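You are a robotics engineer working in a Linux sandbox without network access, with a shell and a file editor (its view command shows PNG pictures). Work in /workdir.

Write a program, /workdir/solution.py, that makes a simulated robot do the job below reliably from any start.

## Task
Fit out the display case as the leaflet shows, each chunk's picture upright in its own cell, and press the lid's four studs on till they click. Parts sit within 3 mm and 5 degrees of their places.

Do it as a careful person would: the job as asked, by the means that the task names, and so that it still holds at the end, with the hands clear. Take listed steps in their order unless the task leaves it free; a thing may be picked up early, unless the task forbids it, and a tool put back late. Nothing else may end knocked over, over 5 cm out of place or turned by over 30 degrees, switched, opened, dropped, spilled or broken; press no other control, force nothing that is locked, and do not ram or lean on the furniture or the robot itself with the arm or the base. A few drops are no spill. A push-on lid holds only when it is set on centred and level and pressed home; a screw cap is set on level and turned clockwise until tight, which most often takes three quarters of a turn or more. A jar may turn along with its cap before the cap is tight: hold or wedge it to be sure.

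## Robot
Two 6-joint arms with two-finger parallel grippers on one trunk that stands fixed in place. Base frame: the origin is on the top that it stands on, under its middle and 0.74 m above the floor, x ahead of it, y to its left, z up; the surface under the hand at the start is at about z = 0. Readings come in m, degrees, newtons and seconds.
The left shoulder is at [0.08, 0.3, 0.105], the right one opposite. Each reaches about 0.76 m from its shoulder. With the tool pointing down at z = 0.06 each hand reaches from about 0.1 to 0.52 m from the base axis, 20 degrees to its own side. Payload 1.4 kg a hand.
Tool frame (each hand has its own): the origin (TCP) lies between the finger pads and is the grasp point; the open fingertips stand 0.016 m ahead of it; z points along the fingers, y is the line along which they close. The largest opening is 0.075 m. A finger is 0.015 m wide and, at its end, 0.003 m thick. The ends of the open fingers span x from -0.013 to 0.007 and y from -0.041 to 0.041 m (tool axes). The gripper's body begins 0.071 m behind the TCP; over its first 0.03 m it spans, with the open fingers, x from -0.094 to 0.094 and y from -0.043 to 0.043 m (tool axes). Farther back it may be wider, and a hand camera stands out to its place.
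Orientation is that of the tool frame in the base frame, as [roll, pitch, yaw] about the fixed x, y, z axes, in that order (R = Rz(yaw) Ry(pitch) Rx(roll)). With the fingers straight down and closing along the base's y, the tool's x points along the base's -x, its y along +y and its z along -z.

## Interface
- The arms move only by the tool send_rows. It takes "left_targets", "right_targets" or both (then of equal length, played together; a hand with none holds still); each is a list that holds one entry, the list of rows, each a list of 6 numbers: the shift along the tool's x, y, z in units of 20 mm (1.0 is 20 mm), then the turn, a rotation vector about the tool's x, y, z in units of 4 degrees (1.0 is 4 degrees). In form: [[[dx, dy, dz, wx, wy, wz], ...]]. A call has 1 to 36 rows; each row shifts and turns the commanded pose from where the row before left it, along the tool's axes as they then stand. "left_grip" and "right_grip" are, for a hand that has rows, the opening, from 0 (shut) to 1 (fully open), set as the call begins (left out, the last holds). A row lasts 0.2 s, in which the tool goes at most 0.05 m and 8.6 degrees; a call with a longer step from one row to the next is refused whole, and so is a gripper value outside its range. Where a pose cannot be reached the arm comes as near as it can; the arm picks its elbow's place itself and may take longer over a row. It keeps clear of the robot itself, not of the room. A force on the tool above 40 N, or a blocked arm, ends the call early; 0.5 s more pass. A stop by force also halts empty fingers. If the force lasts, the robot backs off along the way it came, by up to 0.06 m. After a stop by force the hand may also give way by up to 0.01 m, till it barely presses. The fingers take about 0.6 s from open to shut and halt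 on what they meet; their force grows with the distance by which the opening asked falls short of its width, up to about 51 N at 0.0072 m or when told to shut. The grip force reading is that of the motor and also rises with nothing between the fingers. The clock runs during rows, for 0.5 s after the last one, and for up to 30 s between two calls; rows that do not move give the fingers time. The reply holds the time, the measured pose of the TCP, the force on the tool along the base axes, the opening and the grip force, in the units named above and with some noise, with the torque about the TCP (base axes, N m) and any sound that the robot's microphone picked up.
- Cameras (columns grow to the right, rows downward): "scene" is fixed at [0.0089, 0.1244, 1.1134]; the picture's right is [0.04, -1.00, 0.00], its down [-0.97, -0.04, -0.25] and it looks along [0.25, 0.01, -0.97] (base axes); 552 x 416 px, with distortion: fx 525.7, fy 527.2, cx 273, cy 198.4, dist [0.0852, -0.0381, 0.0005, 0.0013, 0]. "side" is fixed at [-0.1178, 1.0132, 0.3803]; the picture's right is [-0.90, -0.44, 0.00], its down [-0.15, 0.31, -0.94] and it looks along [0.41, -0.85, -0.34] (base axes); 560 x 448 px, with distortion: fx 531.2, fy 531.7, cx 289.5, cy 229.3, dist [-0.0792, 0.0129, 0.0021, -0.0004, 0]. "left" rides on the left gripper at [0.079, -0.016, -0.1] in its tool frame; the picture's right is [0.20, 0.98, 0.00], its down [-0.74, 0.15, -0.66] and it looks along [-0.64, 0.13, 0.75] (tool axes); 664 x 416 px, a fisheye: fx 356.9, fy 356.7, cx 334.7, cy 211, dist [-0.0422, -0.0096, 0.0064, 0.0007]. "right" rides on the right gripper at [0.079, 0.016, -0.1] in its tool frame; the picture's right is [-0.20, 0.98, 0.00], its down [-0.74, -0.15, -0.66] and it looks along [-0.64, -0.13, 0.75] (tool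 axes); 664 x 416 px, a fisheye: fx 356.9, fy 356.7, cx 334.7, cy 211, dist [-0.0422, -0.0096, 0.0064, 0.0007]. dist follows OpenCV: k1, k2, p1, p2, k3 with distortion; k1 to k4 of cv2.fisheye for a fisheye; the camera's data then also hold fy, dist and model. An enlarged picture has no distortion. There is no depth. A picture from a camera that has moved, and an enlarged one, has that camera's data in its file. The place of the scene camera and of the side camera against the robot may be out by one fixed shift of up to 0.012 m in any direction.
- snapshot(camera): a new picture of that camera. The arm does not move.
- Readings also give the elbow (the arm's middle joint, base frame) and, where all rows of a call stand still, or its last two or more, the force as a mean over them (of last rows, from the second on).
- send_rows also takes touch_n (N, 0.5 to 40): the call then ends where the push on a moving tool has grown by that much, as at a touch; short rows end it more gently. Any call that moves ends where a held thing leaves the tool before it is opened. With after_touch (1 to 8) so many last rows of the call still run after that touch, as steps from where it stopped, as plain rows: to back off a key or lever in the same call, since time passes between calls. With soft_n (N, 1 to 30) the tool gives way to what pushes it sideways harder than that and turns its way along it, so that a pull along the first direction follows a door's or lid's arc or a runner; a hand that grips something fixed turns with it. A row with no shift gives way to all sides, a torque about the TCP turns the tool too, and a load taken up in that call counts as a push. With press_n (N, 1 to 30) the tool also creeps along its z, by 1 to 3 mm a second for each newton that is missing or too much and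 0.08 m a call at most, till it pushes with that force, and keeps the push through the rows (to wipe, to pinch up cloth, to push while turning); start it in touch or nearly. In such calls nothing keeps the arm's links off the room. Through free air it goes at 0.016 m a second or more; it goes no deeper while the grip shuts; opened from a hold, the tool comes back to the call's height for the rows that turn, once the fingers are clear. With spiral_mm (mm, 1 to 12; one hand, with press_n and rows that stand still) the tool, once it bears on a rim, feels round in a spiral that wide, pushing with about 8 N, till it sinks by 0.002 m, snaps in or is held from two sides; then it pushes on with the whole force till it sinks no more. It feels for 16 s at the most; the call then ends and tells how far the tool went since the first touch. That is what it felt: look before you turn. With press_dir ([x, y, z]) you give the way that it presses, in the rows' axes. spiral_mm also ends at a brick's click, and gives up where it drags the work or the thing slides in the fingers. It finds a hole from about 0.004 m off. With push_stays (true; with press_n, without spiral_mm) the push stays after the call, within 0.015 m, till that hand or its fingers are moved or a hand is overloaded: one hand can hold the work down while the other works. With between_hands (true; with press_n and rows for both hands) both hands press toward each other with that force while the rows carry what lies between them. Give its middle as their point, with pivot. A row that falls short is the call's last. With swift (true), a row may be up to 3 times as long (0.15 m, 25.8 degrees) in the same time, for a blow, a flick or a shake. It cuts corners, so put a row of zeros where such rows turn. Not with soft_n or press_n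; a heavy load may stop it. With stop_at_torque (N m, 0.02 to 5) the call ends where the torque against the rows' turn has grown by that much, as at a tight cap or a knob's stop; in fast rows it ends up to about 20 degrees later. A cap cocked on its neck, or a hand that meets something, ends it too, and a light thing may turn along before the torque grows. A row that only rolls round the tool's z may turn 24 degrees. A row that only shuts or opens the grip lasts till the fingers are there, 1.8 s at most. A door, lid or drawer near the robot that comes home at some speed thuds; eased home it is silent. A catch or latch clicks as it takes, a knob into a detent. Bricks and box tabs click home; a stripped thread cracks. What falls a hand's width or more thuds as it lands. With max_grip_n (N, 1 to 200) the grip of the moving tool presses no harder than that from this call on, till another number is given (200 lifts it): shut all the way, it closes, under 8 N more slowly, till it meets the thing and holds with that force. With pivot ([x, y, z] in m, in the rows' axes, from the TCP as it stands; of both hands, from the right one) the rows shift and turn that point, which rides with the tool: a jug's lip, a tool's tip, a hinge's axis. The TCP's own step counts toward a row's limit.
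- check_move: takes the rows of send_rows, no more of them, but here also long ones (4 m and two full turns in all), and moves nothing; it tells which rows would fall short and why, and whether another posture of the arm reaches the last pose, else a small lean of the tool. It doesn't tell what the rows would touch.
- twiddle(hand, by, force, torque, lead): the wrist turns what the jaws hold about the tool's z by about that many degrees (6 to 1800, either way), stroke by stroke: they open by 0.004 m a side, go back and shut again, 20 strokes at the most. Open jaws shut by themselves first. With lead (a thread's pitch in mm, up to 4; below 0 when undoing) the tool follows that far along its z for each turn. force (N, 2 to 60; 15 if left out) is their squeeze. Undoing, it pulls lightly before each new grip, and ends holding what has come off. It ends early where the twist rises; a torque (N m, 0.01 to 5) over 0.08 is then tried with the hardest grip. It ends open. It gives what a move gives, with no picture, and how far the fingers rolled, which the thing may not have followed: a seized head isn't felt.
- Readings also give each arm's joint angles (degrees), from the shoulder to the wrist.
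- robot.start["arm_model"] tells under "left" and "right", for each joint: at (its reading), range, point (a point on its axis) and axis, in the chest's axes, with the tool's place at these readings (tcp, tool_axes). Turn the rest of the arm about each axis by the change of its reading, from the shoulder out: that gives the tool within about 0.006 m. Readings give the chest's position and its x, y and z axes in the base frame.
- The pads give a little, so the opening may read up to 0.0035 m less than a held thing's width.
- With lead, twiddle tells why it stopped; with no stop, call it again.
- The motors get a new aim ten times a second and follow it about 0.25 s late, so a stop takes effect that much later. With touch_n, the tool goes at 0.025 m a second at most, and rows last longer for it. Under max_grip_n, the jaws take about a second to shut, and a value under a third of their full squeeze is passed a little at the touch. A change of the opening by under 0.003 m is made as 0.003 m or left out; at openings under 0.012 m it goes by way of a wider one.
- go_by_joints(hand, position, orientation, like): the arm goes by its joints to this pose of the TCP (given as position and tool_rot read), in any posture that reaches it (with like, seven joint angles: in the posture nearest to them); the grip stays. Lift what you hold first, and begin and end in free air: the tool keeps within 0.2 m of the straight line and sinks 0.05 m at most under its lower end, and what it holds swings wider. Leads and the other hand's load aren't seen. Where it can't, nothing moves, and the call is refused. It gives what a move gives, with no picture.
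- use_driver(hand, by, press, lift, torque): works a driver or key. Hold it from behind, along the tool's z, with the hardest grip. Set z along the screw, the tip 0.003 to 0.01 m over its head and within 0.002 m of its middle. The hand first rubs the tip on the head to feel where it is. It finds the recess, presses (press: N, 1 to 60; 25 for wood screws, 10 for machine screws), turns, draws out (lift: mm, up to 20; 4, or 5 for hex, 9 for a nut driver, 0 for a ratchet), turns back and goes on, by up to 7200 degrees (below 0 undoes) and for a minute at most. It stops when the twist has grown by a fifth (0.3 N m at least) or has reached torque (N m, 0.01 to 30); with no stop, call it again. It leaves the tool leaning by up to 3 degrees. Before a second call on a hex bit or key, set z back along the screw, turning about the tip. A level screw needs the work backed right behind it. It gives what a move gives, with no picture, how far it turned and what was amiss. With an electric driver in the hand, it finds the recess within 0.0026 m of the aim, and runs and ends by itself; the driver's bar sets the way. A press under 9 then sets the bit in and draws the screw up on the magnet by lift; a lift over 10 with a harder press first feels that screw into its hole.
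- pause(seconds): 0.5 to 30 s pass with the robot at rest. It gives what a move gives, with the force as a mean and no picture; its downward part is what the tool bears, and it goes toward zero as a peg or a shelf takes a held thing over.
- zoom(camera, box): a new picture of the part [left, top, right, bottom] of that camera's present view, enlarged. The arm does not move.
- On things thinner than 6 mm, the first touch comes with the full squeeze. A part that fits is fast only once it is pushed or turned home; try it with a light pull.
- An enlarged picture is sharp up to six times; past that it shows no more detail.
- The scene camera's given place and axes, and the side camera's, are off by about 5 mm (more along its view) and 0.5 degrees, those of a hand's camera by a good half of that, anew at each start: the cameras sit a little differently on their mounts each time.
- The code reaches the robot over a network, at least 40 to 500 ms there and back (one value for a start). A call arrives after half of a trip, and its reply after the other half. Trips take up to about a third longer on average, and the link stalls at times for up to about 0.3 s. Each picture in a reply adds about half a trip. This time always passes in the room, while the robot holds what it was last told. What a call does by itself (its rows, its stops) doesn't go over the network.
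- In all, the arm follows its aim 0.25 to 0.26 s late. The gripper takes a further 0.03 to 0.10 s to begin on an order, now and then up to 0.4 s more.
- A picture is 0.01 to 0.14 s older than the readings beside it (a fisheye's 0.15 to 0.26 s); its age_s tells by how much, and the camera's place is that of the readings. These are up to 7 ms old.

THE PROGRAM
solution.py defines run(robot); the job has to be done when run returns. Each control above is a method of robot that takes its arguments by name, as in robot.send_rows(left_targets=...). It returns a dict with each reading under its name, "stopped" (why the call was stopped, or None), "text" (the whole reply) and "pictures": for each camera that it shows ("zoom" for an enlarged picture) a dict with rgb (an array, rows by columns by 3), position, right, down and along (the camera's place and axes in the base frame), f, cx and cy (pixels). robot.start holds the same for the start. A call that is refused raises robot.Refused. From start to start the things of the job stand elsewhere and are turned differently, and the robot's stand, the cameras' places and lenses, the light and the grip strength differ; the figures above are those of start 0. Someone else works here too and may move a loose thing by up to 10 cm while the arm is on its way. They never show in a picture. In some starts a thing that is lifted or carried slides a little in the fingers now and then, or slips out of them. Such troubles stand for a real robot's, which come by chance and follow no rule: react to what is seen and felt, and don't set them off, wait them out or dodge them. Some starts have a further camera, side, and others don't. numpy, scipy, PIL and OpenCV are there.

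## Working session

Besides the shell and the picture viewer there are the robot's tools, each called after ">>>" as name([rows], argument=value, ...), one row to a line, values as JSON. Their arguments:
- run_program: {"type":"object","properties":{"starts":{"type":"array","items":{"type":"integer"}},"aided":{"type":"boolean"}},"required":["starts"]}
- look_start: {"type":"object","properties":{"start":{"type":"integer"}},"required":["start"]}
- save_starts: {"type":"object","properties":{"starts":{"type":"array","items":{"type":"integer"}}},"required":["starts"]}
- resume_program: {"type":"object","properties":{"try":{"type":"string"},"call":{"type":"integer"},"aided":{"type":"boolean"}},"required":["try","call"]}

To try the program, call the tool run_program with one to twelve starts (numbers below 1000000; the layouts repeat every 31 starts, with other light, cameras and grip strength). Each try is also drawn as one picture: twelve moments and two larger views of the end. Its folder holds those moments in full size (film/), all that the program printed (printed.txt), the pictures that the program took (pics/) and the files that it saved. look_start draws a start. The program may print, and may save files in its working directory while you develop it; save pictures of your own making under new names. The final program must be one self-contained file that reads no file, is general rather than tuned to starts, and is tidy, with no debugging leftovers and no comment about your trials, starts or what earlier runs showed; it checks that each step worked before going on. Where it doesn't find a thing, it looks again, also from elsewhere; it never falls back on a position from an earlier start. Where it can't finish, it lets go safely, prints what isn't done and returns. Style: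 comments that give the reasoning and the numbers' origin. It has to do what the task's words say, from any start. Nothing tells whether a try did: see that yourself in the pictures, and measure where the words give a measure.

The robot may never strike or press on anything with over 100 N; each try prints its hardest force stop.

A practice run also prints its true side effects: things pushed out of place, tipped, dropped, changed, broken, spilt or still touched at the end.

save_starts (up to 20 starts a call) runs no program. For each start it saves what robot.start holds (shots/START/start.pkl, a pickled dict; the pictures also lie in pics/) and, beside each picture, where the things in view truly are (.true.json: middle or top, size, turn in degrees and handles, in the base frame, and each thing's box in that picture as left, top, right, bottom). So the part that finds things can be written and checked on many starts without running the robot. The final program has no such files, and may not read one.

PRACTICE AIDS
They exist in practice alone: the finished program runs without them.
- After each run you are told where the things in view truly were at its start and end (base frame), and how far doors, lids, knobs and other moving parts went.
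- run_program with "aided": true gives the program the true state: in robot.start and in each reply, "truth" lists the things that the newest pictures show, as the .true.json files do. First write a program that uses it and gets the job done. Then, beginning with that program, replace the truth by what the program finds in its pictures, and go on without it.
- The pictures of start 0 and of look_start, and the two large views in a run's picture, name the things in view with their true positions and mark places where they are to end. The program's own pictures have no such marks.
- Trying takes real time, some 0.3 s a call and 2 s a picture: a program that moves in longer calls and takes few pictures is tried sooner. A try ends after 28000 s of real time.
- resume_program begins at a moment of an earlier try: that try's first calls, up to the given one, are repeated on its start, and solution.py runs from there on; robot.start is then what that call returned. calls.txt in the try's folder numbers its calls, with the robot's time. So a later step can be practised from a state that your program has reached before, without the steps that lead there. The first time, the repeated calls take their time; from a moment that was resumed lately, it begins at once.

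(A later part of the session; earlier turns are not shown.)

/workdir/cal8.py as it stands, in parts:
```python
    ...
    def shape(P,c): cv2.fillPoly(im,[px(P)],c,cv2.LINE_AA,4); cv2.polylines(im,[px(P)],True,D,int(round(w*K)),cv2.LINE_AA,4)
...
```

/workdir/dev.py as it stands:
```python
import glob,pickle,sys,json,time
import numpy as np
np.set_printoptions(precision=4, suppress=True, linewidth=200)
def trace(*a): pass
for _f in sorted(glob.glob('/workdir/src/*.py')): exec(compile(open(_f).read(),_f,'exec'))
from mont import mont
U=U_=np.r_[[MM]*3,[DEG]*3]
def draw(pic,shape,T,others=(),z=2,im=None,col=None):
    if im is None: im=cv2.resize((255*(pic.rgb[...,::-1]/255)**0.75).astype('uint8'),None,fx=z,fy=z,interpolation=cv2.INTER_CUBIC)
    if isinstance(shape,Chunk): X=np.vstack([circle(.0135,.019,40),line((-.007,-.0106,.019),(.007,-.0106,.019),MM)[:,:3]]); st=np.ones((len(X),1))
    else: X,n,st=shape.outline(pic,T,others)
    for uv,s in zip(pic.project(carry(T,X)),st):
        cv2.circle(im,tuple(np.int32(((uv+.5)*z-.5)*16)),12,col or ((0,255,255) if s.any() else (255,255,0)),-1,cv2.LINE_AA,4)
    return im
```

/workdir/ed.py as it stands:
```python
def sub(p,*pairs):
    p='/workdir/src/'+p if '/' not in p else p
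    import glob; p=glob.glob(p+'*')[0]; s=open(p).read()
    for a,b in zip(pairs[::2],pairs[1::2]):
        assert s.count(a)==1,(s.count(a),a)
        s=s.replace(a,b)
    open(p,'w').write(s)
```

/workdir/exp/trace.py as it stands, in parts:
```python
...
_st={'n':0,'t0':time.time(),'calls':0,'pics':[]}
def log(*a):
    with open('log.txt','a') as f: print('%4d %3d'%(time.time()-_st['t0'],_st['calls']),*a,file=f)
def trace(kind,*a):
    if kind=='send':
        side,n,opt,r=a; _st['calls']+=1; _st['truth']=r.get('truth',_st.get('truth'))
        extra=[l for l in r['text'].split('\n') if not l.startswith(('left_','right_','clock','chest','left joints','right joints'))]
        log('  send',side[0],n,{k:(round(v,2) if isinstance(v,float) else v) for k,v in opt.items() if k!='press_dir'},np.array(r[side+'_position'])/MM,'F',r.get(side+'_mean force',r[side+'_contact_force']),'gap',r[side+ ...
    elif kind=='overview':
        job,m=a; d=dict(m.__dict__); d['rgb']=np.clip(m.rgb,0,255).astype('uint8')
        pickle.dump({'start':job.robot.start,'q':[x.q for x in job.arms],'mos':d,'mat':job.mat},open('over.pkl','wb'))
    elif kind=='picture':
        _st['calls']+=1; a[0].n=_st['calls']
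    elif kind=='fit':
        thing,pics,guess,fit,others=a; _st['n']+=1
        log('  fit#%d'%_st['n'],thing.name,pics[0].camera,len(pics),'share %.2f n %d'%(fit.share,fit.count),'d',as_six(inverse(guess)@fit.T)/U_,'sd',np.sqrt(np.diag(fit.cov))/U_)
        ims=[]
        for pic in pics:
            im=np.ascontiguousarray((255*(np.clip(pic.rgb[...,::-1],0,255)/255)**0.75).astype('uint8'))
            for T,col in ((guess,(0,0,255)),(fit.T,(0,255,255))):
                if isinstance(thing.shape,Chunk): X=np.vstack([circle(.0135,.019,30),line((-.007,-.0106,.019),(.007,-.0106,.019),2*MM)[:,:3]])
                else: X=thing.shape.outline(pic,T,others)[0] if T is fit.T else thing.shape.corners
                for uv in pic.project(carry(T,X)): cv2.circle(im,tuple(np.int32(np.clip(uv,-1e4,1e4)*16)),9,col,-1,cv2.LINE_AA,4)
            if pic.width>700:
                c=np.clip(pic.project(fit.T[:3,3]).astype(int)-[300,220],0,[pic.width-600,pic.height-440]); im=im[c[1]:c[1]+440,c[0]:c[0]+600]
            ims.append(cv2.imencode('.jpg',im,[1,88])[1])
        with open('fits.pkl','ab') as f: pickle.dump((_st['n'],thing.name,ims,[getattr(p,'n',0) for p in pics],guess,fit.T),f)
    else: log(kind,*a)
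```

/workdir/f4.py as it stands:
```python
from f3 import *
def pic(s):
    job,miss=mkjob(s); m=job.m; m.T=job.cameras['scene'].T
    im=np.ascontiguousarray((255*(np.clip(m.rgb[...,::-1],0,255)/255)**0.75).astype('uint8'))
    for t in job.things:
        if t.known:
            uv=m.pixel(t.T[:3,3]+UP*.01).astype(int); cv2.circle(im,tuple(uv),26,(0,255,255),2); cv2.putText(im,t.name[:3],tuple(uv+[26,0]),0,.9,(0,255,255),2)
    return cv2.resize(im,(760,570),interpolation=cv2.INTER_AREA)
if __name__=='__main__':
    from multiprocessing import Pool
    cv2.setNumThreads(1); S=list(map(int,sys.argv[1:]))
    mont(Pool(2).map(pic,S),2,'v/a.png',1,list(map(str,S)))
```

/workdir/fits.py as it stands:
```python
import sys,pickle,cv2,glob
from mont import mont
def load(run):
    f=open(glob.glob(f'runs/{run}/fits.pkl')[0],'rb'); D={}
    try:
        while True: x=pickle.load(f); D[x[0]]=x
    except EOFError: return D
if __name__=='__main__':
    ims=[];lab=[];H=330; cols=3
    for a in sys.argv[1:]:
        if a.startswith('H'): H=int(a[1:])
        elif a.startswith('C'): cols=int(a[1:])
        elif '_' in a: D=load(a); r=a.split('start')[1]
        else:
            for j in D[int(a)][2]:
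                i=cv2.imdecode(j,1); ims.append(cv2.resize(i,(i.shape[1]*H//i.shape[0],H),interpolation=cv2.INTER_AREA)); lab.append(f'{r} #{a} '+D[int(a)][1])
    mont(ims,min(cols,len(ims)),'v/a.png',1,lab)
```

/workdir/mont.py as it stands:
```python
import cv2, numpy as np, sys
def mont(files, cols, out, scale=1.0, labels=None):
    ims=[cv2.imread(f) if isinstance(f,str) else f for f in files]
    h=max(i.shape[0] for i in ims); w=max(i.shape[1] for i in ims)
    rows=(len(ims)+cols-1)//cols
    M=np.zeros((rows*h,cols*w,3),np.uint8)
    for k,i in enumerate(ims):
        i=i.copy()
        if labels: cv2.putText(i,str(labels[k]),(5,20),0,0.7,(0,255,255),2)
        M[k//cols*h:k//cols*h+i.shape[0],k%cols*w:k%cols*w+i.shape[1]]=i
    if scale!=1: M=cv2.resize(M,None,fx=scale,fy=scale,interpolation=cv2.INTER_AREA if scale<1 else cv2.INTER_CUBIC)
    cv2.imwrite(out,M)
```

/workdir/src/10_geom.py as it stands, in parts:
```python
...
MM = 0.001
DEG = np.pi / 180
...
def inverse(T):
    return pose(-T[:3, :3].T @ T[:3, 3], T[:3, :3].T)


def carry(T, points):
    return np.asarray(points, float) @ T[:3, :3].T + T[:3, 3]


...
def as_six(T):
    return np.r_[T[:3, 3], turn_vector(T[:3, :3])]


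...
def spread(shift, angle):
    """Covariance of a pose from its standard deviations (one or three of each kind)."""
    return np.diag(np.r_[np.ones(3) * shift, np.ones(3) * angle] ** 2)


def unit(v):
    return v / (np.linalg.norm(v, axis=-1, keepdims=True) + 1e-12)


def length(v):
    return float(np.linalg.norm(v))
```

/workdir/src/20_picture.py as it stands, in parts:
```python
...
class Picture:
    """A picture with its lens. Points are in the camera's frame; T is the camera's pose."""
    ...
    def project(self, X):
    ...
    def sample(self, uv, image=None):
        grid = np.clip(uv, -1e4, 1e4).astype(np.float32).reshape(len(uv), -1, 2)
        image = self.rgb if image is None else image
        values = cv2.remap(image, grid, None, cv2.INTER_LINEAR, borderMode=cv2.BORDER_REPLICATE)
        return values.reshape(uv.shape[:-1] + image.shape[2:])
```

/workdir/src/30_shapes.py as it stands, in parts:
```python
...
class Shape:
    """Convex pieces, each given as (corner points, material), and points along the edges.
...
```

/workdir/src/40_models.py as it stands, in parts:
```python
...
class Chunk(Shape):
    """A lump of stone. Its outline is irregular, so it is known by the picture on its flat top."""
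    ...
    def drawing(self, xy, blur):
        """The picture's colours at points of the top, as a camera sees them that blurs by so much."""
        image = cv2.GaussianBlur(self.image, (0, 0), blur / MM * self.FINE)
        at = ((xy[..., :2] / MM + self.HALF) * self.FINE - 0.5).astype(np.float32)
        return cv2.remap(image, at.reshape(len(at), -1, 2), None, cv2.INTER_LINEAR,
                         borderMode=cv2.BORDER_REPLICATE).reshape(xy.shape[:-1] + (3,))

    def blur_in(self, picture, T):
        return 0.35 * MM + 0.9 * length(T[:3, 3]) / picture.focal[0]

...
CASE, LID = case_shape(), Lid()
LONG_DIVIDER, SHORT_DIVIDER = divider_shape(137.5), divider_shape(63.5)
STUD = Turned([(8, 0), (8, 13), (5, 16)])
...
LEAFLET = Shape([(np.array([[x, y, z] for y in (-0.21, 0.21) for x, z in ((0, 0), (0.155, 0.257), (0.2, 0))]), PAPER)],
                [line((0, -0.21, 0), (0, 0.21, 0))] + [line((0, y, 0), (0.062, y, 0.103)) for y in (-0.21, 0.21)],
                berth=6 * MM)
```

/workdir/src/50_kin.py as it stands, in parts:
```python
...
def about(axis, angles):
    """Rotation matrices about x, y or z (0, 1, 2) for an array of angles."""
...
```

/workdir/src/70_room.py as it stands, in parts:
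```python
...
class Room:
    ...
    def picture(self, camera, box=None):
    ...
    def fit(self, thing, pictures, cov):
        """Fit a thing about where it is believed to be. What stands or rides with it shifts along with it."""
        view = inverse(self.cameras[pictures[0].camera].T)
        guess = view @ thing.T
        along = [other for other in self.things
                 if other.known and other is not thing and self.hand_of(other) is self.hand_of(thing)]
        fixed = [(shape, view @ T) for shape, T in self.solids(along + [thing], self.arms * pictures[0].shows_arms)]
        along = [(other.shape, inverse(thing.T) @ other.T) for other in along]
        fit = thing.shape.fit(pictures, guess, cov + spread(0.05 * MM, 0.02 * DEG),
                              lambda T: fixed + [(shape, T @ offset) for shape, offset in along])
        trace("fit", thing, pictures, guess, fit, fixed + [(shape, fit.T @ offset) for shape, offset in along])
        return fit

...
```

```bash
cd /workdir && cat > lg.sh <<'E'
#!/bin/bash
# lg.sh run from-pattern [n]
sed -n "/$2/,\$p" runs/$1/log.txt | grep -v "in hand\|^ *[~^]*$\|^    [a-z]" | sed 's/ sd .*//; s/  */ /g; s/_grip//' | cut -c1-${4:-170} | head -${3:-60}
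E
chmod +x lg.sh; ./lg.sh 014_start5 "case yaw" 50; ./lg.sh 014_start3 "case yaw" 30;  ./lg.sh 014_start1 "case yaw" 30
```

```text
 167 32 case yaw -88.65724421572556
 167 32 plan pink chunk at [0.48 0.11 0. ] cost 4.53 direct inf left tilt 15 [0.19 0.07]
 169 33 send l 11 {'left': 0.69} [462.4 119.8 113. ] F [-1.26, 0.51, -0.5] gap 0.0521 
 170 34 fit#27 pink chunk left 1 share 0.79 n 2285 d [ 1.13 1.98 -5.59 0.49 -0.17 0.1 ]
 171 35 send l 8 {} [479. 113.3 45.8] F [0.14, -0.31, 0.37] gap 0.0521 
 172 36 fit#28 pink chunk left 1 share 0.59 n 2285 d [ 0.48 -0.52 -0.8 -0.07 0.17 -0.04]
 173 37 send l 6 {} [481.9 110.7 21.1] F [0.54, 0.03, 0.56] gap 0.0521 
 174 38 send l 4 {} [484.1 110.6 23. ] F [-1.88, 1.31, -0.43] gap 0.0521 
 174 38 at grasp [-1.11 0.44 -0.15 0.1 0.16 -0.21]
 175 39 send l 5 {'left': 0.0} [483.2 110.4 21.8] F [0.02, 0.02, 0.79] gap 0.0331 
 178 40 send l 11 {} [463.9 119.5 101.6] F [1.03, -0.5, 0.21] gap 0.0331 
 182 41 send l 21 {} [215.7 72.3 108. ] F [0.41, -0.86, 0.04] gap 0.0331 
 183 42 fit#29 pink chunk left 1 share 0.55 n 2285 d [ 0.04 -0.93 -0.06 -0.33 0.04 0.07]
 185 43 send l 11 {} [199.8 65.4 23.2] F [-0.11, 0.19, 0.66] gap 0.0331 
 186 44 send l 5 {'left': 0.69} [199.8 65.5 23. ] F [-0.06, 0.02, 0.55] gap 0.0521 
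 187 45 send l 9 {} [213.9 75.2 105.3] F [-0.6, -0.18, -0.8] gap 0.0521 
 187 45 plan pink chunk at [0.19 0.07 0. ] cost 0.83 direct 0.83 left tilt 5 None
 190 46 send l 29 {'left': 0.69} [184.4 62.1 107.7] F [0.5, -0.81, 0.19] gap 0.0521 
 191 47 fit#30 pink chunk left 1 share 0.76 n 2285 d [-0.37 0.61 0.44 0.03 -0. -0.34]
 192 48 send l 8 {} [191.6 64.2 46. ] F [-0.66, -0.13, 0.66] gap 0.0521 
 193 49 fit#31 pink chunk left 1 share 0.37 n 2285 d [-0.12 0.84 -0.03 -0.23 -0. 0.18]
 193 49 fit#32 pink chunk left 1 share 0.37 n 2285 d [-0.18 1.17 -0.4 -0.11 0.04 0.33]
 201 49 fit#33 pink chunk left 1 share 0.37 n 2285 d [ 0.21 0.3 -0.24 -0.05 0.03 -0.12]
 206 50 send l 15 {} [308.1 347.6 181.1] F [0.32, -0.35, 0.36] gap 0.0521 
 214 51 fit#34 pink chunk scene 1 share 0.74 n 2285 d [ 0.22 -0.18 0.32 -0.02 -0. -0.79]
 214 51 Traceback (most recent call last):
 File "solution.py", line 1853, in run
 File "solution.py", line 1861, in go
 File "solution.py", line 1745, in fetch
 File "solution.py", line 1692, in take
 File "solution.py", line 1712, in sight_part
 File "solution.py", line 1606, in sight
<run_path>.Setback: the pink chunk was not where it had been
 94 30 case yaw 46.84373290948911
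 95 30 plan pink chunk at [ 0.34 -0.34 -0. ] cost 4.07 direct inf right tilt 0 [0.15 0. ]
 97 31 send l 12 {} [306.9 331.2 169.1] F [0.07, -0.57, 0.81] gap 0.0751 
 99 32 send r 13 {'right': 0.69} [ 333.5 -343.2 106.4] F [-1.78, 0.08, -0.86] gap 0.0521 
 100 33 fit#60 pink chunk right 1 share 0.78 n 2285 d [-1.65 14.74 0.17 2.33 1.11 -2.05]
 101 34 send r 8 {} [ 341.9 -343.2 44.3] F [-0.1, 0.14, 0.49] gap 0.0521 
 102 35 fit#61 pink chunk right 1 share 0.79 n 2285 d [ 1.14 -0.79 -1.17 0.79 1.24 -0.02]
 103 36 send r 7 {} [ 342.7 -344.4 19.1] F [-0.38, -0.07, 0.56] gap 0.0521 
 103 36 at grasp [-0.5 -0.74 0.03 0.26 -0.44 0.23]
 105 37 send r 5 {'right': 0.0} [ 342.6 -344.5 18.3] F [-0.14, 0.14, 0.09] gap 0.0332 
 109 38 send r 11 {} [ 343.5 -345.6 102.9] F [0.22, 0.02, -1.06] gap 0.0332 
 114 39 send r 18 {} [156.4 7.9 109.6] F [-0.14, -0.77, -0.62] gap 0.0332 
 115 40 fit#62 pink chunk right 1 share 0.00 n 2285 d [-0.4 1.95 1.8 0.24 -0.18 1.17]
 115 40 fit#63 pink chunk right 1 share 0.00 n 2285 d [-0.31 3.01 1.04 1.37 -0.1 1.23]
 115 40 Traceback (most recent call last):
 File "solution.py", line 1853, in run
 File "solution.py", line 1861, in go
 File "solution.py", line 1748, in fetch
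 File "solution.py", line 1733, in put_down
 File "solution.py", line 1728, in see_load
<run_path>.Setback: the pink chunk is not in the hand as it was
 75 24 case yaw 94.76256806098098
 75 24 plan pink chunk at [0.14 0.19 0. ] cost 0.82 direct 0.82 left tilt 0 None
 78 25 send r 16 {} [ 306.8 -341.3 184.2] F [0.05, 0.5, 0.86] gap 0.0749 
 81 26 send l 22 {'left': 0.69} [139.6 187.9 104.3] F [-0.27, -0.03, -0.36] gap 0.0521 
 82 27 fit#31 pink chunk left 1 share 0.64 n 2285 d [ 22.88 -21.11 -2.92 -0.56 -2.79 -0.69]
 83 28 send l 8 {} [138.8 209.7 40.1] F [0.29, -0.08, 0.52] gap 0.0521 
 84 29 fit#32 pink chunk left 1 share 0.42 n 2285 d [-4.12 -2.11 1.66 2.44 -1.19 0.11]
 84 29 fit#33 pink chunk left 1 share 0.41 n 2285 d [-4.22 -3.96 -0.43 1.24 -0.45 -0.15]
 94 29 fit#34 pink chunk left 1 share 0.41 n 2285 d [ 0.14 -0.28 -0.84 0.61 -0.35 -2.01]
 102 30 send l 16 {} [299.4 245.6 165.7] F [-0.05, 0.13, 0.67] gap 0.0521 
 132 32 send r 21 {'right': 1.0} [116.9 121.7 188.8] F [-1.18, -1.54, -0.89] gap 0.0749 
 145 33 fit#35 pink chunk right 1 share 0.82 n 2285 d [ 0.12 0.74 3.34 -0.43 -0.54 -1.88]
 145 33 Traceback (most recent call last):
 File "solution.py", line 1853, in run
 File "solution.py", line 1861, in go
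 File "solution.py", line 1745, in fetch
 File "solution.py", line 1692, in take
 File "solution.py", line 1712, in sight_part
 File "solution.py", line 1606, in sight
<run_path>.Setback: the pink chunk was not where it had been
```

```bash
cd /workdir && cat > crop.py <<'E'
# crop.py run fitno... : enlarged crops around the fitted thing
import sys,cv2,numpy as np
from fits import load
from mont import mont
ims=[];lab=[];R=70;cols=4
for a in sys.argv[1:]:
    if a[0]=='R': R=int(a[1:])
    elif a[0]=='C': cols=int(a[1:])
    elif '_' in a: D=load(a); r=a.split('start')[1]
    else:
        x=D[int(a)]; i=cv2.imdecode(x[2][0],1); X=x[5][:3,3]+x[5][:3,2]*.012; rr=np.hypot(*X[:2]); uv=X[:2]/rr*np.arctan2(rr,X[2])*355+[332,208]
        ims.append(cv2.resize(cv2.getRectSubPix(i,(2*R,2*R),tuple(map(float,uv))),(320,320),interpolation=cv2.INTER_CUBIC)); lab.append(f'{r} #{a}')
mont(ims,min(cols,len(ims)),'v/a.png',1,lab)
E
python crop.py 014_start5 28 29 31 014_start3 61 62 014_start1 31 32 35
```

```text
(no output)
```

View /workdir/v/a.png

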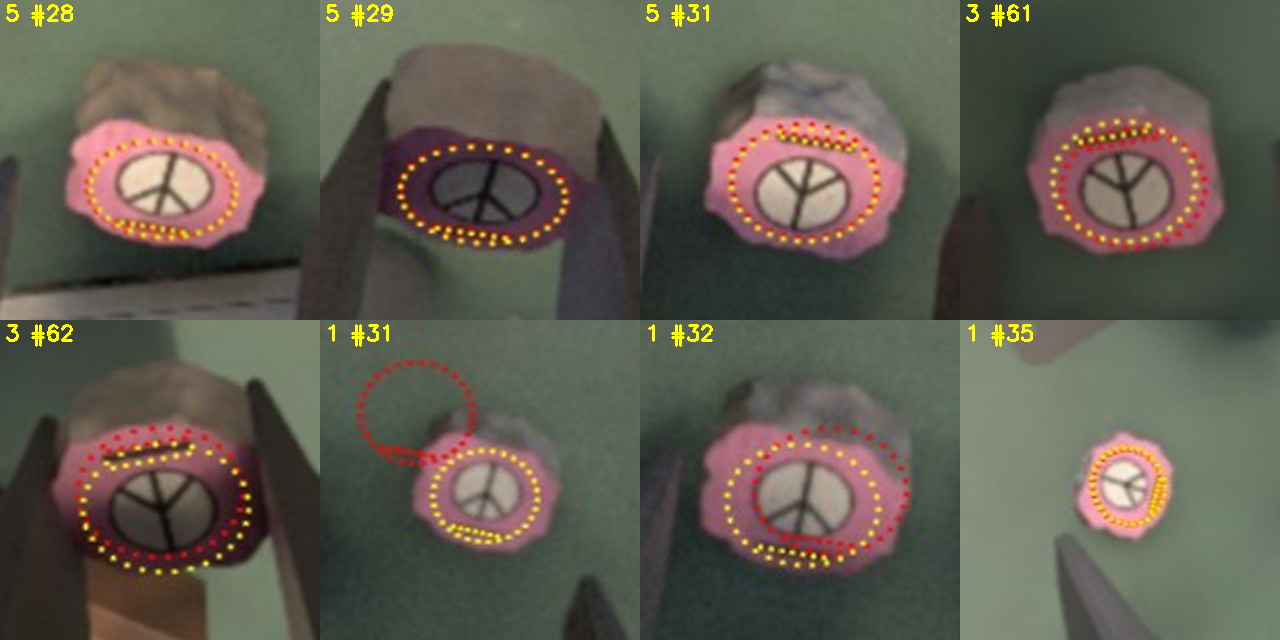

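```bash
cd /workdir && python - <<'E'
from ed import sub
sub('40','''        seen = picture.sample(picture.project(carry(T, view)))
        drawn = self.drawing(level_grid(half, pitch, 0) @ about(2, turns)[:, None], self.blur_in(picture, T))
        scores = np.array([cv2.matchTemplate(seen, one, cv2.TM_CCOEFF_NORMED) for one in drawn])
''','''        seen = unshaded(np.log(picture.sample(picture.project(carry(T, view))) + 10))
        drawn = self.drawing(level_grid(half, pitch, 0) @ about(2, turns)[:, None], self.blur_in(picture, T))
        scores = np.array([cv2.matchTemplate(seen, unshaded(one), cv2.TM_CCOEFF_NORMED) for one in drawn])
''','''        """The picture's colours at points of the top, as a camera sees them that blurs by so much."""
        image = cv2.GaussianBlur(self.image, (0, 0), blur / MM * self.FINE)
''','''        """The picture's log colours at points of the top, as a camera sees them that blurs by so much."""
        image = np.log(cv2.GaussianBlur(self.image, (0, 0), blur / MM * self.FINE) + 10)
''','''allowing for any linear change of colour by the light."""''','''allowing for the light's colour and for soft shadows."""''',
'''        colours = np.linalg.qr(np.c_[np.ones(len(X)), drawn])[0]
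        for _ in range(10):
            seen = picture.sample(picture.project(carry(T, X)))
            slope = np.stack([picture.sample(picture.project(carry(T, X + e))) -
                              picture.sample(picture.project(carry(T, X - e))) for e in 0.2 * MM * np.eye(3)], 2)
''','''        shade = np.linalg.qr(np.array([X[:, 0] ** i * X[:, 1] ** j for i in range(4) for j in range(4 - i)]).T)[0]
        colours, image = np.linalg.qr(np.c_[shade, drawn])[0], np.log(picture.rgb + 10)
        for _ in range(10):
            seen = picture.sample(picture.project(carry(T, X)), image)
            slope = np.stack([picture.sample(picture.project(carry(T, X + e)), image) -
                              picture.sample(picture.project(carry(T, X - e)), image) for e in 0.2 * MM * np.eye(3)], 2)
''','''        likeness = unit((seen - seen.mean(0)).ravel()) @ unit((drawn - drawn.mean(0)).ravel())
''','''        alike = np.dot(*(unit((v - shade @ (shade.T @ v)).ravel()) for v in (seen, drawn)))
''','max(likeness, 0) ** 3','max(alike, 0) ** 2',
'''def level_grid''','''def unshaded(image):
    return image - cv2.GaussianBlur(image.mean(2), (0, 0), 4, borderType=cv2.BORDER_REPLICATE)[..., None]


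def level_grid''')
E
grep -n "def read" -A8 calib.py; cat > refit.py <<'E'
from dev import *
from fits import load
def pic(run,n):
    f=[f for f in glob.glob(f'runs/{run}/pics/{n:03d}_*.png')][0]; d=json.load(open(f[:-4]+'.json')); d['rgb']=cv2.imread(f)[...,::-1]; return Picture(d)
if __name__=='__main__':
  for run in sys.argv[1:]:
    for k,(n,name,ims,pn,guess,T) in load(run).items():
        if 'chunk' in name and length(guess[:3,3])<.3:
            p=pic(run,pn[-1]); f=Chunk(name.split()[0]).fit([p],guess,spread([.004,.004,.002],[.02,.02,.1]),lambda T:[])
            print(run,n,name,'%.2f'%f.share,as_six(inverse(guess)@f.T)/U)
E
python refit.py 014_start5 014_start3 014_start1
```

```text
48:def read(r,h): return pose(r[h+'_position'], Rot.from_euler('xyz', r[h+'_tool_rot'], degrees=True).as_matrix())
49-def P_(rep): return Picture(list(rep['pictures'].values())[0])
50-MNT={'left':nudge(np.array([0.079,-0.016,-0.1,-0.5997,-0.488,1.3039])),'right':nudge(np.array([0.079,0.016,-0.1,-0.515,-0.6326,1.69]))}
014_start5 27 pink chunk 0.06 [ 6.0301 -4.2928  0.4406  0.2412  0.1704 10.873 ]Traceback (most recent call last):
  File "/workdir/refit.py", line 9, in <module>
    p=pic(run,pn[-1]); f=Chunk(name.split()[0]).fit([p],guess,spread([.004,.004,.002],[.02,.02,.1]),lambda T:[])
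  File "/workdir/refit.py", line 4, in pic
    f=[f for f in glob.glob(f'runs/{run}/pics/{n:03d}_*.png')][0]; d=json.load(open(f[:-4]+'.json')); d['rgb']=cv2.imread(f)[...,::-1]; return Picture(d)
      ~~~~~~~~~~~~~~~~~~~~~~~~~~~~~~~~~~~~~~~~~~~~~~~~~~~~~~~~^^^
IndexError: list index out of range
```

```bash
cd /workdir && ls runs/014_start5/pics | grep png | tail -14 | tr '\n' ' '; tail -12 runs/014_start5/calls.txt | cut -c1-100; cat runs/014_start5/pics/$(ls runs/014_start5/pics | grep json | tail -2 | head -1)
```

```text
020_zoom.png 021_zoom.png 022_zoom.png 023_zoom.png 026_left.png 029_left.png 034_right.png 038_left.png 041_left.png 043_left.png 051_left.png 057_left.png 059_left.png 062_zoom.png 40 148.0 s send_rows
41 152.9 s send_rows
42 153.1 s snapshot
43 156.2 s send_rows
44 158.1 s send_rows
45 160.6 s send_rows
46 167.2 s send_rows
47 167.4 s snapshot
48 169.8 s send_rows
49 170.0 s snapshot
50 182.6 s send_rows
51 182.7 s zoom
{"position": [0.1217, 0.0108, 0.1386], "right": [-0.6407, 0.7663, -0.0481], "down": [0.5042, 0.467, 0.7264], "along": [0.5791, 0.4412, -0.6855], "f": 356.9, "cx": 334.7, "cy": 211.0, "fy": 356.7, "dist": [-0.0422, -0.0096, 0.0064, 0.0007], "model": "fisheye", "age_s": 0.219}
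```

```bash
cd /workdir && python - <<'E'
from ed import sub
sub('exp/trace.py',"a[0].n=_st['calls']","a[0].n=len(_st['pics']); _st['pics'].append(0)",
"thing,pics,guess,fit,others=a","thing,pics,guess,cov,fit,others=a",
"guess,fit.T),f)","guess,fit.T,cov,[({k:getattr(getattr(s,'knob',s),k) for k in ('faces','materials','middle','radius')},T) for s,T in others if length(carry(T,s.middle)-fit.T[:3,3])<s.radius+thing.shape.radius+.15],fit.share),f)","getattr(p,'n',0)","getattr(p,'n',0) if p.width<700 else -1")
sub('70','thing, pictures, guess, fit,','thing, pictures, guess, cov, fit,')
E
cat > refit.py <<'E'
from dev import *
from fits import load
def pic(run,n):
    f=sorted(f for f in glob.glob(f'runs/{run}/pics/*.png') if '/000_' not in f)[n]; d=json.load(open(f[:-4]+'.json')); d['rgb']=cv2.imread(f)[...,::-1]; return Picture(d)
def shape_of(name): return Chunk(name.split()[0]) if 'chunk' in name else {'case':CASE,'lid':LID,'long':LONG_DIVIDER,'short':SHORT_DIVIDER,'stud':STUD,'leaflet':LEAFLET}.get(name.split()[0])
def others(x):
    L=[]
    for d,T in x[7]: s=Shape.__new__(Shape); s.__dict__=d; L.append((s,T))
    return L
def refit(run,x):
    L=others(x); return shape_of(x[1]).fit([pic(run,n) for n in x[3]],x[4],x[6]+spread(0.05*MM,0.02*DEG),lambda T:L)
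E
cat > g1.py <<'E'
from refit import *
for run in sys.argv[1:]:
    calls=[int(l.split()[0]) for l in open(f'runs/{run}/calls.txt') if l.split()[-1] in('zoom','snapshot')]
    for k,(n,name,ims,pn,guess,T) in load(run).items():
        if 'chunk' in name and length(guess[:3,3])<.3:
            p=pic(run,calls.index(pn[-1])); f=Chunk(name.split()[0]).fit([p],guess,spread([.007,.007,.002],[.02,.02,.1]),lambda T:[])
            print(run,n,name,'%.2f'%f.share,(as_six(inverse(guess)@f.T)/U).round(1))
E
python g1.py 014_start5 014_start3 014_start1; sed -i 's/<.7 or f\[:3\]==.stu./<2/' f3.py; python f3.py 1 3 5 7 25 12
```

```text
014_start5 27 pink chunk 0.91 [ 0.9  3.8 -3.5  1.3 -0.1  0.2]
014_start5 28 pink chunk 0.87 [ 0.4 -0.5 -0.8 -0.   0.3 -0.2]
014_start5 29 pink chunk 0.85 [ 0.2 -1.2 -0.2 -0.6 -0.2  0.3]
014_start5 30 pink chunk 0.92 [-0.3  0.6  0.5  0.1 -0.1 -0.2]
014_start5 31 pink chunk 0.89 [-0.   0.9  0.3  0.3 -0.1  0.3]
014_start5 32 pink chunk 0.89 [-0.   0.9  0.3  0.3 -0.1  0.3]
014_start5 33 pink chunk 0.89 [ 0.3  0.2  0.2  0.3 -0.1 -0.1]
014_start3 60 pink chunk 0.92 [-1.6 14.   1.1  1.4  0.6 -2.5]
014_start3 61 pink chunk 0.90 [ 1.2 -1.2 -0.7  0.4  0.7 -0.3]
014_start3 62 pink chunk 0.82 [ 0.2  1.3  0.5  0.6  0.3 -0. ]
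014_start3 63 pink chunk 0.82 [ 0.2  1.3  0.5  0.6  0.3 -0. ]
014_start1 31 pink chunk 0.92 [ 22.2 -19.4  -1.    1.5  -1.9  -0.3]
014_start1 32 pink chunk 0.89 [-4.1 -2.9  0.4  2.8 -0.9  0.8]
014_start1 33 pink chunk 0.89 [-4.1 -2.9  0.4  2.8 -0.9  0.8]
014_start1 34 pink chunk 0.89 [ 0.3  1.   0.1  2.7 -0.9 -1.5]multiprocessing.pool.RemoteTraceback: 
"""
Traceback (most recent call last):
  File "/workdir/f3.py", line 21, in one
    t0=time.time(); FL.clear(); job,miss=mkjob(s); T=truth(s%31) if s<31 else job.robot.start['truth']
                                         ~~~~~^^^
  File "/workdir/f3.py", line 18, in mkjob
    miss=[t.name for t in job.things if t not in job.dividers and not job.find(t,m)]; job.read_nameplate(m)
                                                                      ~~~~~~~~^^^^^
  File "/workdir/src/70_room.py", line 177, in find
    fit = self.fit(thing, [picture], np.linalg.inv(np.linalg.inv(J @ self.belief.cov @ J.T) + told))
  File "/workdir/src/70_room.py", line 135, in fit
    trace("fit", thing, pictures, guess, cov, fit, fixed + [(shape, fit.T @ offset) for shape, offset in along])
    ~~~~~^^^^^^^^^^^^^^^^^^^^^^^^^^^^^^^^^^^^^^^^^^^^^^^^^^^^^^^^^^^^^^^^^^^^^^^^^^^^^^^^^^^^^^^^^^^^^^^^^^^^^^^
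  File "/workdir/f3.py", line 6, in tr
    if kind=='fit': FL.append('%s %.2f'%(a[0].name[:3],a[3].share))
                                                       ^^^^^^^^^^
AttributeError: 'numpy.ndarray' object has no attribute 'share'. Did you mean: 'shape'?
"""

The above exception was the direct cause of the following exception:

Traceback (most recent call last):
  File "/workdir/f3.py", line 27, in <module>
    for l in Pool(2).imap(one,map(int,sys.argv[1:])): print(l)
             ~~~~~~~~~~~~^^^^^^^^^^^^^^^^^^^^^^^^^^^
AttributeError: 'numpy.ndarray' object has no attribute 'share'
```

```bash
cd /workdir && sed -i 's/a\[3\].share/a[4].share/' f3.py; python f3.py 1 3 5 7 25 12 16 22 | sed 's/stu [0-9.]* *//g; s/lea [0-9.]* *//g;s/cas [0-9.]* *//g'
```

```text
1 31s miss [] err [-10. -21.] +-3 rac 0.96 rac 0.71 red 0.91 yel 0.72 blu 0.92 pin 0.84 gre 0.85 bla 0.78 ora 0.80 pur 0.87 lid 0.97 lid 0.10 
3 34s miss ['leaflet', 'stud 3', 'stud 4'] err [-11.  -2.] +-1 rac 0.61 rac 0.81 red 0.90 yel 0.61 blu 0.90 pin 0.84 gre 0.85 bla 0.79 ora 0.75 pur 0.87 lid 0.82 lid 0.20 
5 30s miss ['red chunk'] err [-13. -10.] +-1 rac 0.89 rac 0.68 yel 0.60 blu 0.85 pin 0.84 gre 0.78 bla 0.74 ora 0.74 pur 0.84 lid 1.00 lid 0.12 
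7 31s miss ['stud 1', 'stud 2', 'stud 3', 'stud 4'] err [-0. -3.] +-1 rac 0.88 rac 0.69 red 0.92 yel 0.75 blu 0.94 pin 0.86 gre 0.88 bla 0.87 ora 0.83 pur 0.92 lid 1.00 lid 0.17 
25 33s miss [] err [-9. -6.] +-1 rac 0.85 rac 0.67 red 0.86 yel 0.67 blu 0.87 pin 0.82 gre 0.80 bla 0.77 ora 0.73 pur 0.86 lid 0.90 lid 0.05 
12 32s miss ['stud 4'] err [-14.   5.] +-2 rac 0.88 rac 0.66 red 0.91 yel 0.67 blu 0.90 blu 0.90 pin 0.87 gre 0.76 gre 0.76 bla 0.90 ora 0.81 pur 0.91 pur 0.91 lid 0.82 lid 0.12 
16 31s miss ['case', 'red chunk', 'pink chunk'] err [-2.  1.] +-1 rac 0.92 rac 0.67 yel 0.67 blu 0.88 blu 0.88 gre 0.81 gre 0.81 bla 0.86 ora 0.80 ora 0.80 pur 0.89 pur 0.90 lid 0.81 lid 0.83 NP -0.08
22 31s miss ['green chunk', 'black chunk'] err [ 4. -1.] +-1 rac 0.84 rac 0.62 red 0.85 yel 0.70 blu 0.87 blu 0.11 pin 0.85 ora 0.77 pur 0.89 lid 0.98 lid 0.04 
```

```bash
cd /workdir && python f3.py 7 3 | grep -o "stu [0-9.]*\|lea [0-9.]*\|^[0-9]* " | tr '\n' ' '; python f4.py 7 3
```

```text
7  lea 1.00 lea 0.30 stu 0.56 stu 0.58 stu 0.55 stu 0.06 stu 0.20 stu 0.12 stu 0.56 stu 0.58 stu 0.55 stu 0.06 stu 0.20 stu 0.12 stu 0.56 stu 0.58 stu 0.55 stu 0.06 stu 0.20 stu 0.12 stu 0.56 stu 0.58 stu 0.55 stu 0.06 stu 0.20 stu 0.12 3  lea 0.15 lea 0.07 lea 0.08 lea 0.58 lea 0.19 lea 0.03 stu 0.85 stu 0.73 stu 0.73 stu 0.52 stu 0.48 stu 0.19 stu 0.21 stu 0.17 stu 0.50 stu 0.48 stu 0.19 stu 0.23 stu 0.17 stu 0.16 stu 0.50 stu 0.48 stu 0.19 stu 0.23 stu 0.17 stu 0.16 
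```

View /workdir/v/a.png

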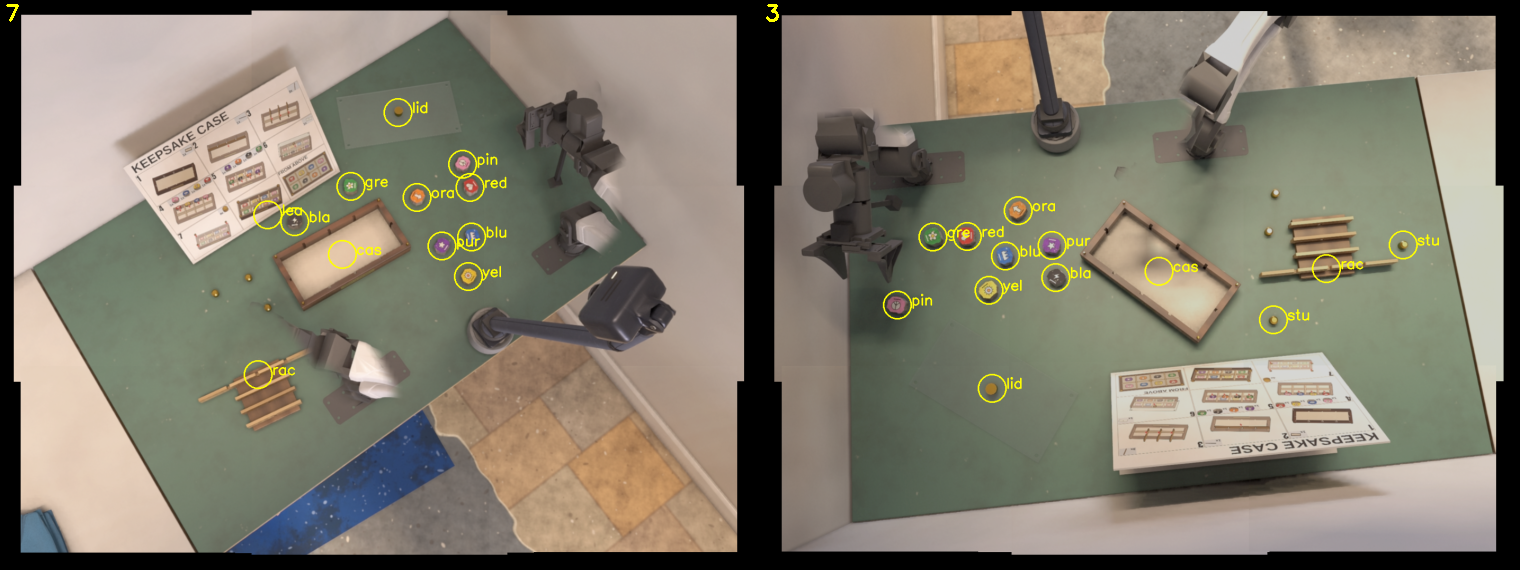

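```bash
cd /workdir && python - <<'E'
from ed import sub
sub('45',"* (tints[..., 0] > -0.08)","* np.clip((tints[..., 0] + 0.18) / 0.06, 0, 1)")
sub('80',"0.008, 0.024, 2 * MM, 0.6","0.008, 0.024, 2 * MM, 0.45")
E
python f3.py 7 3 2 12| grep -o "stu [0-9.]*\|lea [0-9.]*\|^[0-9]* .*miss [^]]*" | tr '\n' ' '; cat src/*.py exp/trace.py exp/e4.py > solution.py
```

```text
7 34s miss ['stud 4' lea 1.00 lea 0.30 stu 0.56 stu 0.58 stu 0.55 stu 0.06 stu 0.20 stu 0.12 stu 0.56 stu 0.55 stu 0.05 stu 0.23 stu 0.12 stu 0.29 stu 0.58 stu 0.04 stu 0.22 stu 0.12 stu 0.29 stu 0.14 stu 0.06 stu 0.22 stu 0.12 stu 0.29 stu 0.14 stu 0.37 3 34s miss [ lea 0.07 lea 0.08 lea 0.86 lea 0.58 stu 0.83 stu 0.59 stu 0.59 stu 0.52 stu 0.50 stu 0.17 stu 0.18 stu 0.20 stu 0.52 stu 0.50 stu 0.17 stu 0.18 stu 0.20 stu 0.17 stu 0.50 stu 0.17 stu 0.18 stu 0.20 stu 0.19 stu 0.19 2 34s miss ['rack', 'red chunk', 'yellow chunk', 'blue chunk', 'pink chunk', 'stud 2', 'stud 3', 'stud 4' lea 1.00 lea 1.00 stu 0.44 stu 0.85 stu 0.44 stu 0.33 stu 0.26 stu 0.42 stu 0.17 stu 0.28 stu 0.44 stu 0.33 stu 0.26 stu 0.42 stu 0.17 stu 0.28 stu 0.44 stu 0.33 stu 0.26 stu 0.42 stu 0.17 stu 0.28 12 33s miss [ lea 0.65 lea 1.00 stu 0.89 stu 0.76 stu 0.76 stu 0.86 stu 0.74 stu 0.60 stu 0.60 stu 0.27 stu 0.26 stu 0.00 stu 0.02 stu 0.00 
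```

>>> run_program(starts=[5,1], aided=true)

```text
start 5: the program ran to its end; ended at 181 s after 62 calls; force stops 0; side effects: case pink is still touched; picture: runs/015_start5/film.png
truly, at the start (base frame, m): display case middle [0.342, 0.188, 0.024], turned -88.0 degrees; long divider middle [0.322, 0.544, 0.019], turned -91.0 degrees; short divider middle [0.226, 0.545, 0.019], turned -91.0 degrees; short divider middle [0.258, 0.545, 0.019], turned -91.0 degrees; short divider middle [0.29, 0.544, 0.019], turned -91.0 degrees; red painted chunk middle [0.326, -0.333, 0.01], turned -21.0 degrees; yellow painted chunk middle [0.218, 0.158, 0.01], turned -108.0 degrees; blue painted chunk middle [0.232, -0.264, 0.01], turned 55.0 degrees; pink painted chunk middle [0.486, 0.115, 0.01], turned 65.0 degrees; green painted chunk middle [0.221, -0.134, 0.01], turned 19.0 degrees; black painted chunk middle [0.129, 0.025, 0.01], turned -56.0 degrees; orange painted chunk middle [0.186, -0.188, 0.01], turned 5.0 degrees; purple painted chunk middle [0.143, 0.145, 0.01], turned 35.0 degrees; clear lid middle [0.554, -0.128, 0.012], turned 145.0 degrees; press stud middle [0.403, 0.579, 0.008], turned -13.0 degrees; press stud middle [0.449, 0.211, 0.008], turned -87.0 degrees
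truly, at the end (base frame, m): display case middle [0.342, 0.188, 0.024], turned -88.0 degrees; long divider middle [0.322, 0.544, 0.019], turned -91.0 degrees; short divider middle [0.226, 0.545, 0.019], turned -91.0 degrees; short divider middle [0.258, 0.545, 0.019], turned -91.0 degrees; short divider middle [0.29, 0.544, 0.019], turned -91.0 degrees; red painted chunk middle [0.326, -0.333, 0.01], turned -21.0 degrees; yellow painted chunk middle [0.218, 0.158, 0.01], turned -108.0 degrees; blue painted chunk middle [0.232, -0.264, 0.01], turned 55.0 degrees; pink painted chunk middle [0.377, 0.087, 0.018], turned -88.0 degrees; green painted chunk middle [0.221, -0.134, 0.01], turned 19.0 degrees; black painted chunk middle [0.129, 0.025, 0.01], turned -56.0 degrees; orange painted chunk middle [0.186, -0.188, 0.01], turned 5.0 degrees; purple painted chunk middle [0.143, 0.145, 0.01], turned 35.0 degrees; clear lid middle [0.554, -0.128, 0.012], turned 145.0 degrees; press stud middle [0.403, 0.579, 0.008], turned -13.0 degrees; press stud middle [0.449, 0.211, 0.008], turned -87.0 degrees

start 1: the program ran to its end; ended at 75 s after 46 calls; force stops 0; side effects: case pink is still touched; picture: runs/015_start1/film.png
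truly, at the start (base frame, m): display case middle [0.324, 0.163, 0.024], turned 95.0 degrees; long divider middle [0.276, 0.564, 0.019], turned -72.0 degrees; short divider middle [0.185, 0.535, 0.019], turned -72.0 degrees; short divider middle [0.215, 0.545, 0.019], turned -72.0 degrees; short divider middle [0.246, 0.555, 0.019], turned -72.0 degrees; red painted chunk middle [0.346, -0.095, 0.01], turned 104.0 degrees; yellow painted chunk middle [0.403, -0.307, 0.01], turned 31.0 degrees; blue painted chunk middle [0.127, -0.156, 0.01], turned -120.0 degrees; pink painted chunk middle [0.147, 0.204, 0.01], turned 130.0 degrees; green painted chunk middle [0.461, 0.051, 0.01], turned -102.0 degrees; black painted chunk middle [0.097, 0.061, 0.01], turned -80.0 degrees; orange painted chunk middle [0.376, -0.229, 0.01], turned 106.0 degrees; purple painted chunk middle [0.182, 0.075, 0.01], turned -81.0 degrees; clear lid middle [0.557, -0.104, 0.012], turned -175.0 degrees; press stud middle [0.46, 0.257, 0.008], turned 160.0 degrees; press stud middle [0.172, 0.362, 0.008], turned 110.0 degrees
truly, at the end (base frame, m): display case middle [0.324, 0.163, 0.024], turned 95.0 degrees; long divider middle [0.276, 0.564, 0.019], turned -72.0 degrees; short divider middle [0.185, 0.535, 0.019], turned -72.0 degrees; short divider middle [0.215, 0.545, 0.019], turned -72.0 degrees; short divider middle [0.246, 0.555, 0.019], turned -72.0 degrees; red painted chunk middle [0.346, -0.095, 0.01], turned 104.0 degrees; yellow painted chunk middle [0.403, -0.307, 0.01], turned 31.0 degrees; blue painted chunk middle [0.127, -0.156, 0.01], turned -120.0 degrees; pink painted chunk middle [0.283, 0.261, 0.018], turned 95.0 degrees; green painted chunk middle [0.461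, 0.051, 0.01], turned -102.0 degrees; black painted chunk middle [0.097, 0.061, 0.01], turned -80.0 degrees; orange painted chunk middle [0.376, -0.229, 0.01], turned 106.0 degrees; purple painted chunk middle [0.182, 0.075, 0.01], turned -81.0 degrees; clear lid middle [0.557, -0.104, 0.012], turned -175.0 degrees; press stud middle [0.46, 0.257, 0.008], turned 160.0 degrees; press stud middle [0.172, 0.362, 0.008], turned 110.0 degrees
```

```bash
cd /workdir && ./lg.sh 015_start1 "at grasp" 50; tail -22 runs/015_start5/log.txt | grep "fit\|line up" | cut -c1-120; N=$(grep -o "fit#[0-9]* pink" runs/015_start1/log.txt | tail -1 | tr -dc 0-9); M=$(grep -o "fit#[0-9]* pink" runs/015_start5/log.txt | tail -1 | tr -dc 0-9); python fits.py 015_start1 $N 015_start5 $M H416
```

```text
 53 31 at grasp [-0.73 0.17 0.13 -0.09 -0.13 -0.06]
 54 32 send l 5 {'left': 0.0} [143.7 208.3 19.7] F [0.33, -0.42, 0.79] gap 0.0331 
 57 33 send l 11 {} [146.9 208.7 105.9] F [-0.61, -0.15, -0.76] gap 0.0331 
 60 34 send l 9 {} [276.7 263.3 106.2] F [-1.34, -0.15, -0.57] gap 0.0331 
 61 35 fit#28 case left 1 share 0.94 n 551 d [-3.2 -1.71 0.09 1.49 1.25 0.44]
 61 35 fit#29 pink chunk left 1 share 0.90 n 2285 d [ 0.58 -0.95 0.66 -0.38 -0.26 -0.31]
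 63 36 send l 6 {} [279.3 263. 62.2] F [0.16, -0.24, 0.37] gap 0.0331 
 64 37 fit#30 case left 1 share 0.95 n 448 d [-0.41 -0.87 0.44 0.28 0.15 0.06]
 64 37 fit#31 pink chunk left 1 share 0.90 n 2285 d [-0.09 0.09 0.05 -0.09 0.22 0.08]
 66 38 send l 5 {} [279.4 262.5 36.1] F [0.0, 0.19, 0.26] gap 0.0331 
 69 39 send l 14 {} [277.6 262.4 28.3] F [-0.8, 0.1, -0.6] gap 0.0331 
 70 40 fit#32 case left 1 share 0.96 n 299 d [-0.7 -1.46 0.79 -0.05 -0.04 -0.02]
 70 40 fit#33 pink chunk left 1 share 0.90 n 2285 d [ 0.03 -0.01 -0.06 0.05 0.02 0.11]
 70 40 line up [-0.14 1.64 1.55 0.36 0.3 0.5 ] 1.7942832933008772
 73 41 send l 14 {} [280.4 263. 28.8] F [-0.5, 1.2, -0.3] gap 0.0331 
 74 42 fit#34 case left 1 share 0.97 n 311 d [-0.32 0.08 0.16 0.06 0.01 0.03]
 74 42 fit#35 pink chunk left 1 share 0.90 n 2285 d [-0.02 0.09 0.07 0.1 0.09 -0.03]
 74 42 line up [ 0.37 -1.72 2.28 -0.46 0.1 -0.01] 1.7211012489259554
 78 43 send l 14 {} [279. 262.6 30.2] F [-0.2, 0.6, 0.2] gap 0.0331 
 79 44 fit#36 case left 1 share 0.96 n 312 d [ 0.4 -0.51 0.03 0.03 -0.07 0.11]
 79 44 fit#37 pink chunk left 1 share 0.90 n 2285 d [ 0.04 0.03 0.03 0.11 -0.05 -0.01]
 79 44 line up [-0.21 0.04 3.47 0.16 0.01 -0.11] 0.23791725815063003
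 81 45 send l 6 {'press_n': 2} [278.7 262.5 28. ] F [-0.14, -0.05, 0.45] gap 0.0331 
 81 46 fit#38 case left 1 share 0.97 n 308 d [-0.18 -0.31 0.13 -0.03 -0.05 -0.04]
 81 46 fit#39 pink chunk left 1 share 0.91 n 2285 d [-0.01 0.07 0.09 0.02 -0. -0.01]
 82 46 Traceback (most recent call last):
 File "solution.py", line 1858, in run
 File "solution.py", line 1884, in go
NameError: name 'tr' is not defined. Did you mean: 't'?
 177  57   fit#33 case left 1 share 0.88 n 341 d [ 0.49  0.13 -0.35  0.06 -0.17 -0.  ] sd [0.14 0.21 0.37 0.28 0.15 0.14
 177  57   fit#34 pink chunk left 1 share 0.85 n 2285 d [ 0.15 -0.85  0.85 -0.48 -0.1   0.02] sd [0.2  0.56 0.45 0.43 0.
 184  60   fit#35 case left 1 share 0.89 n 295 d [ 0.77 -0.29  0.1   0.06 -0.07 -0.04] sd [0.12 0.2  0.33 0.28 0.1  0.13
 184  60   fit#36 pink chunk left 1 share 0.86 n 2285 d [ 0.   -0.41 -1.49  1.2   0.67  0.04] sd [0.19 0.56 0.47 0.48 0.
 184  60 line up [-0.34 -1.14  2.16  0.11  0.27 -0.07] 1.1964922215485265
 187  62   fit#37 case left 1 share 0.89 n 295 d [ 0.33 -0.2  -0.1   0.03 -0.02 -0.08] sd [0.12 0.19 0.31 0.26 0.1  0.12
 187  62   fit#38 pink chunk left 1 share 0.86 n 2285 d [ 0.02  0.15 -0.49  0.67  0.38  0.01] sd [0.17 0.53 0.44 0.46 0.
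```

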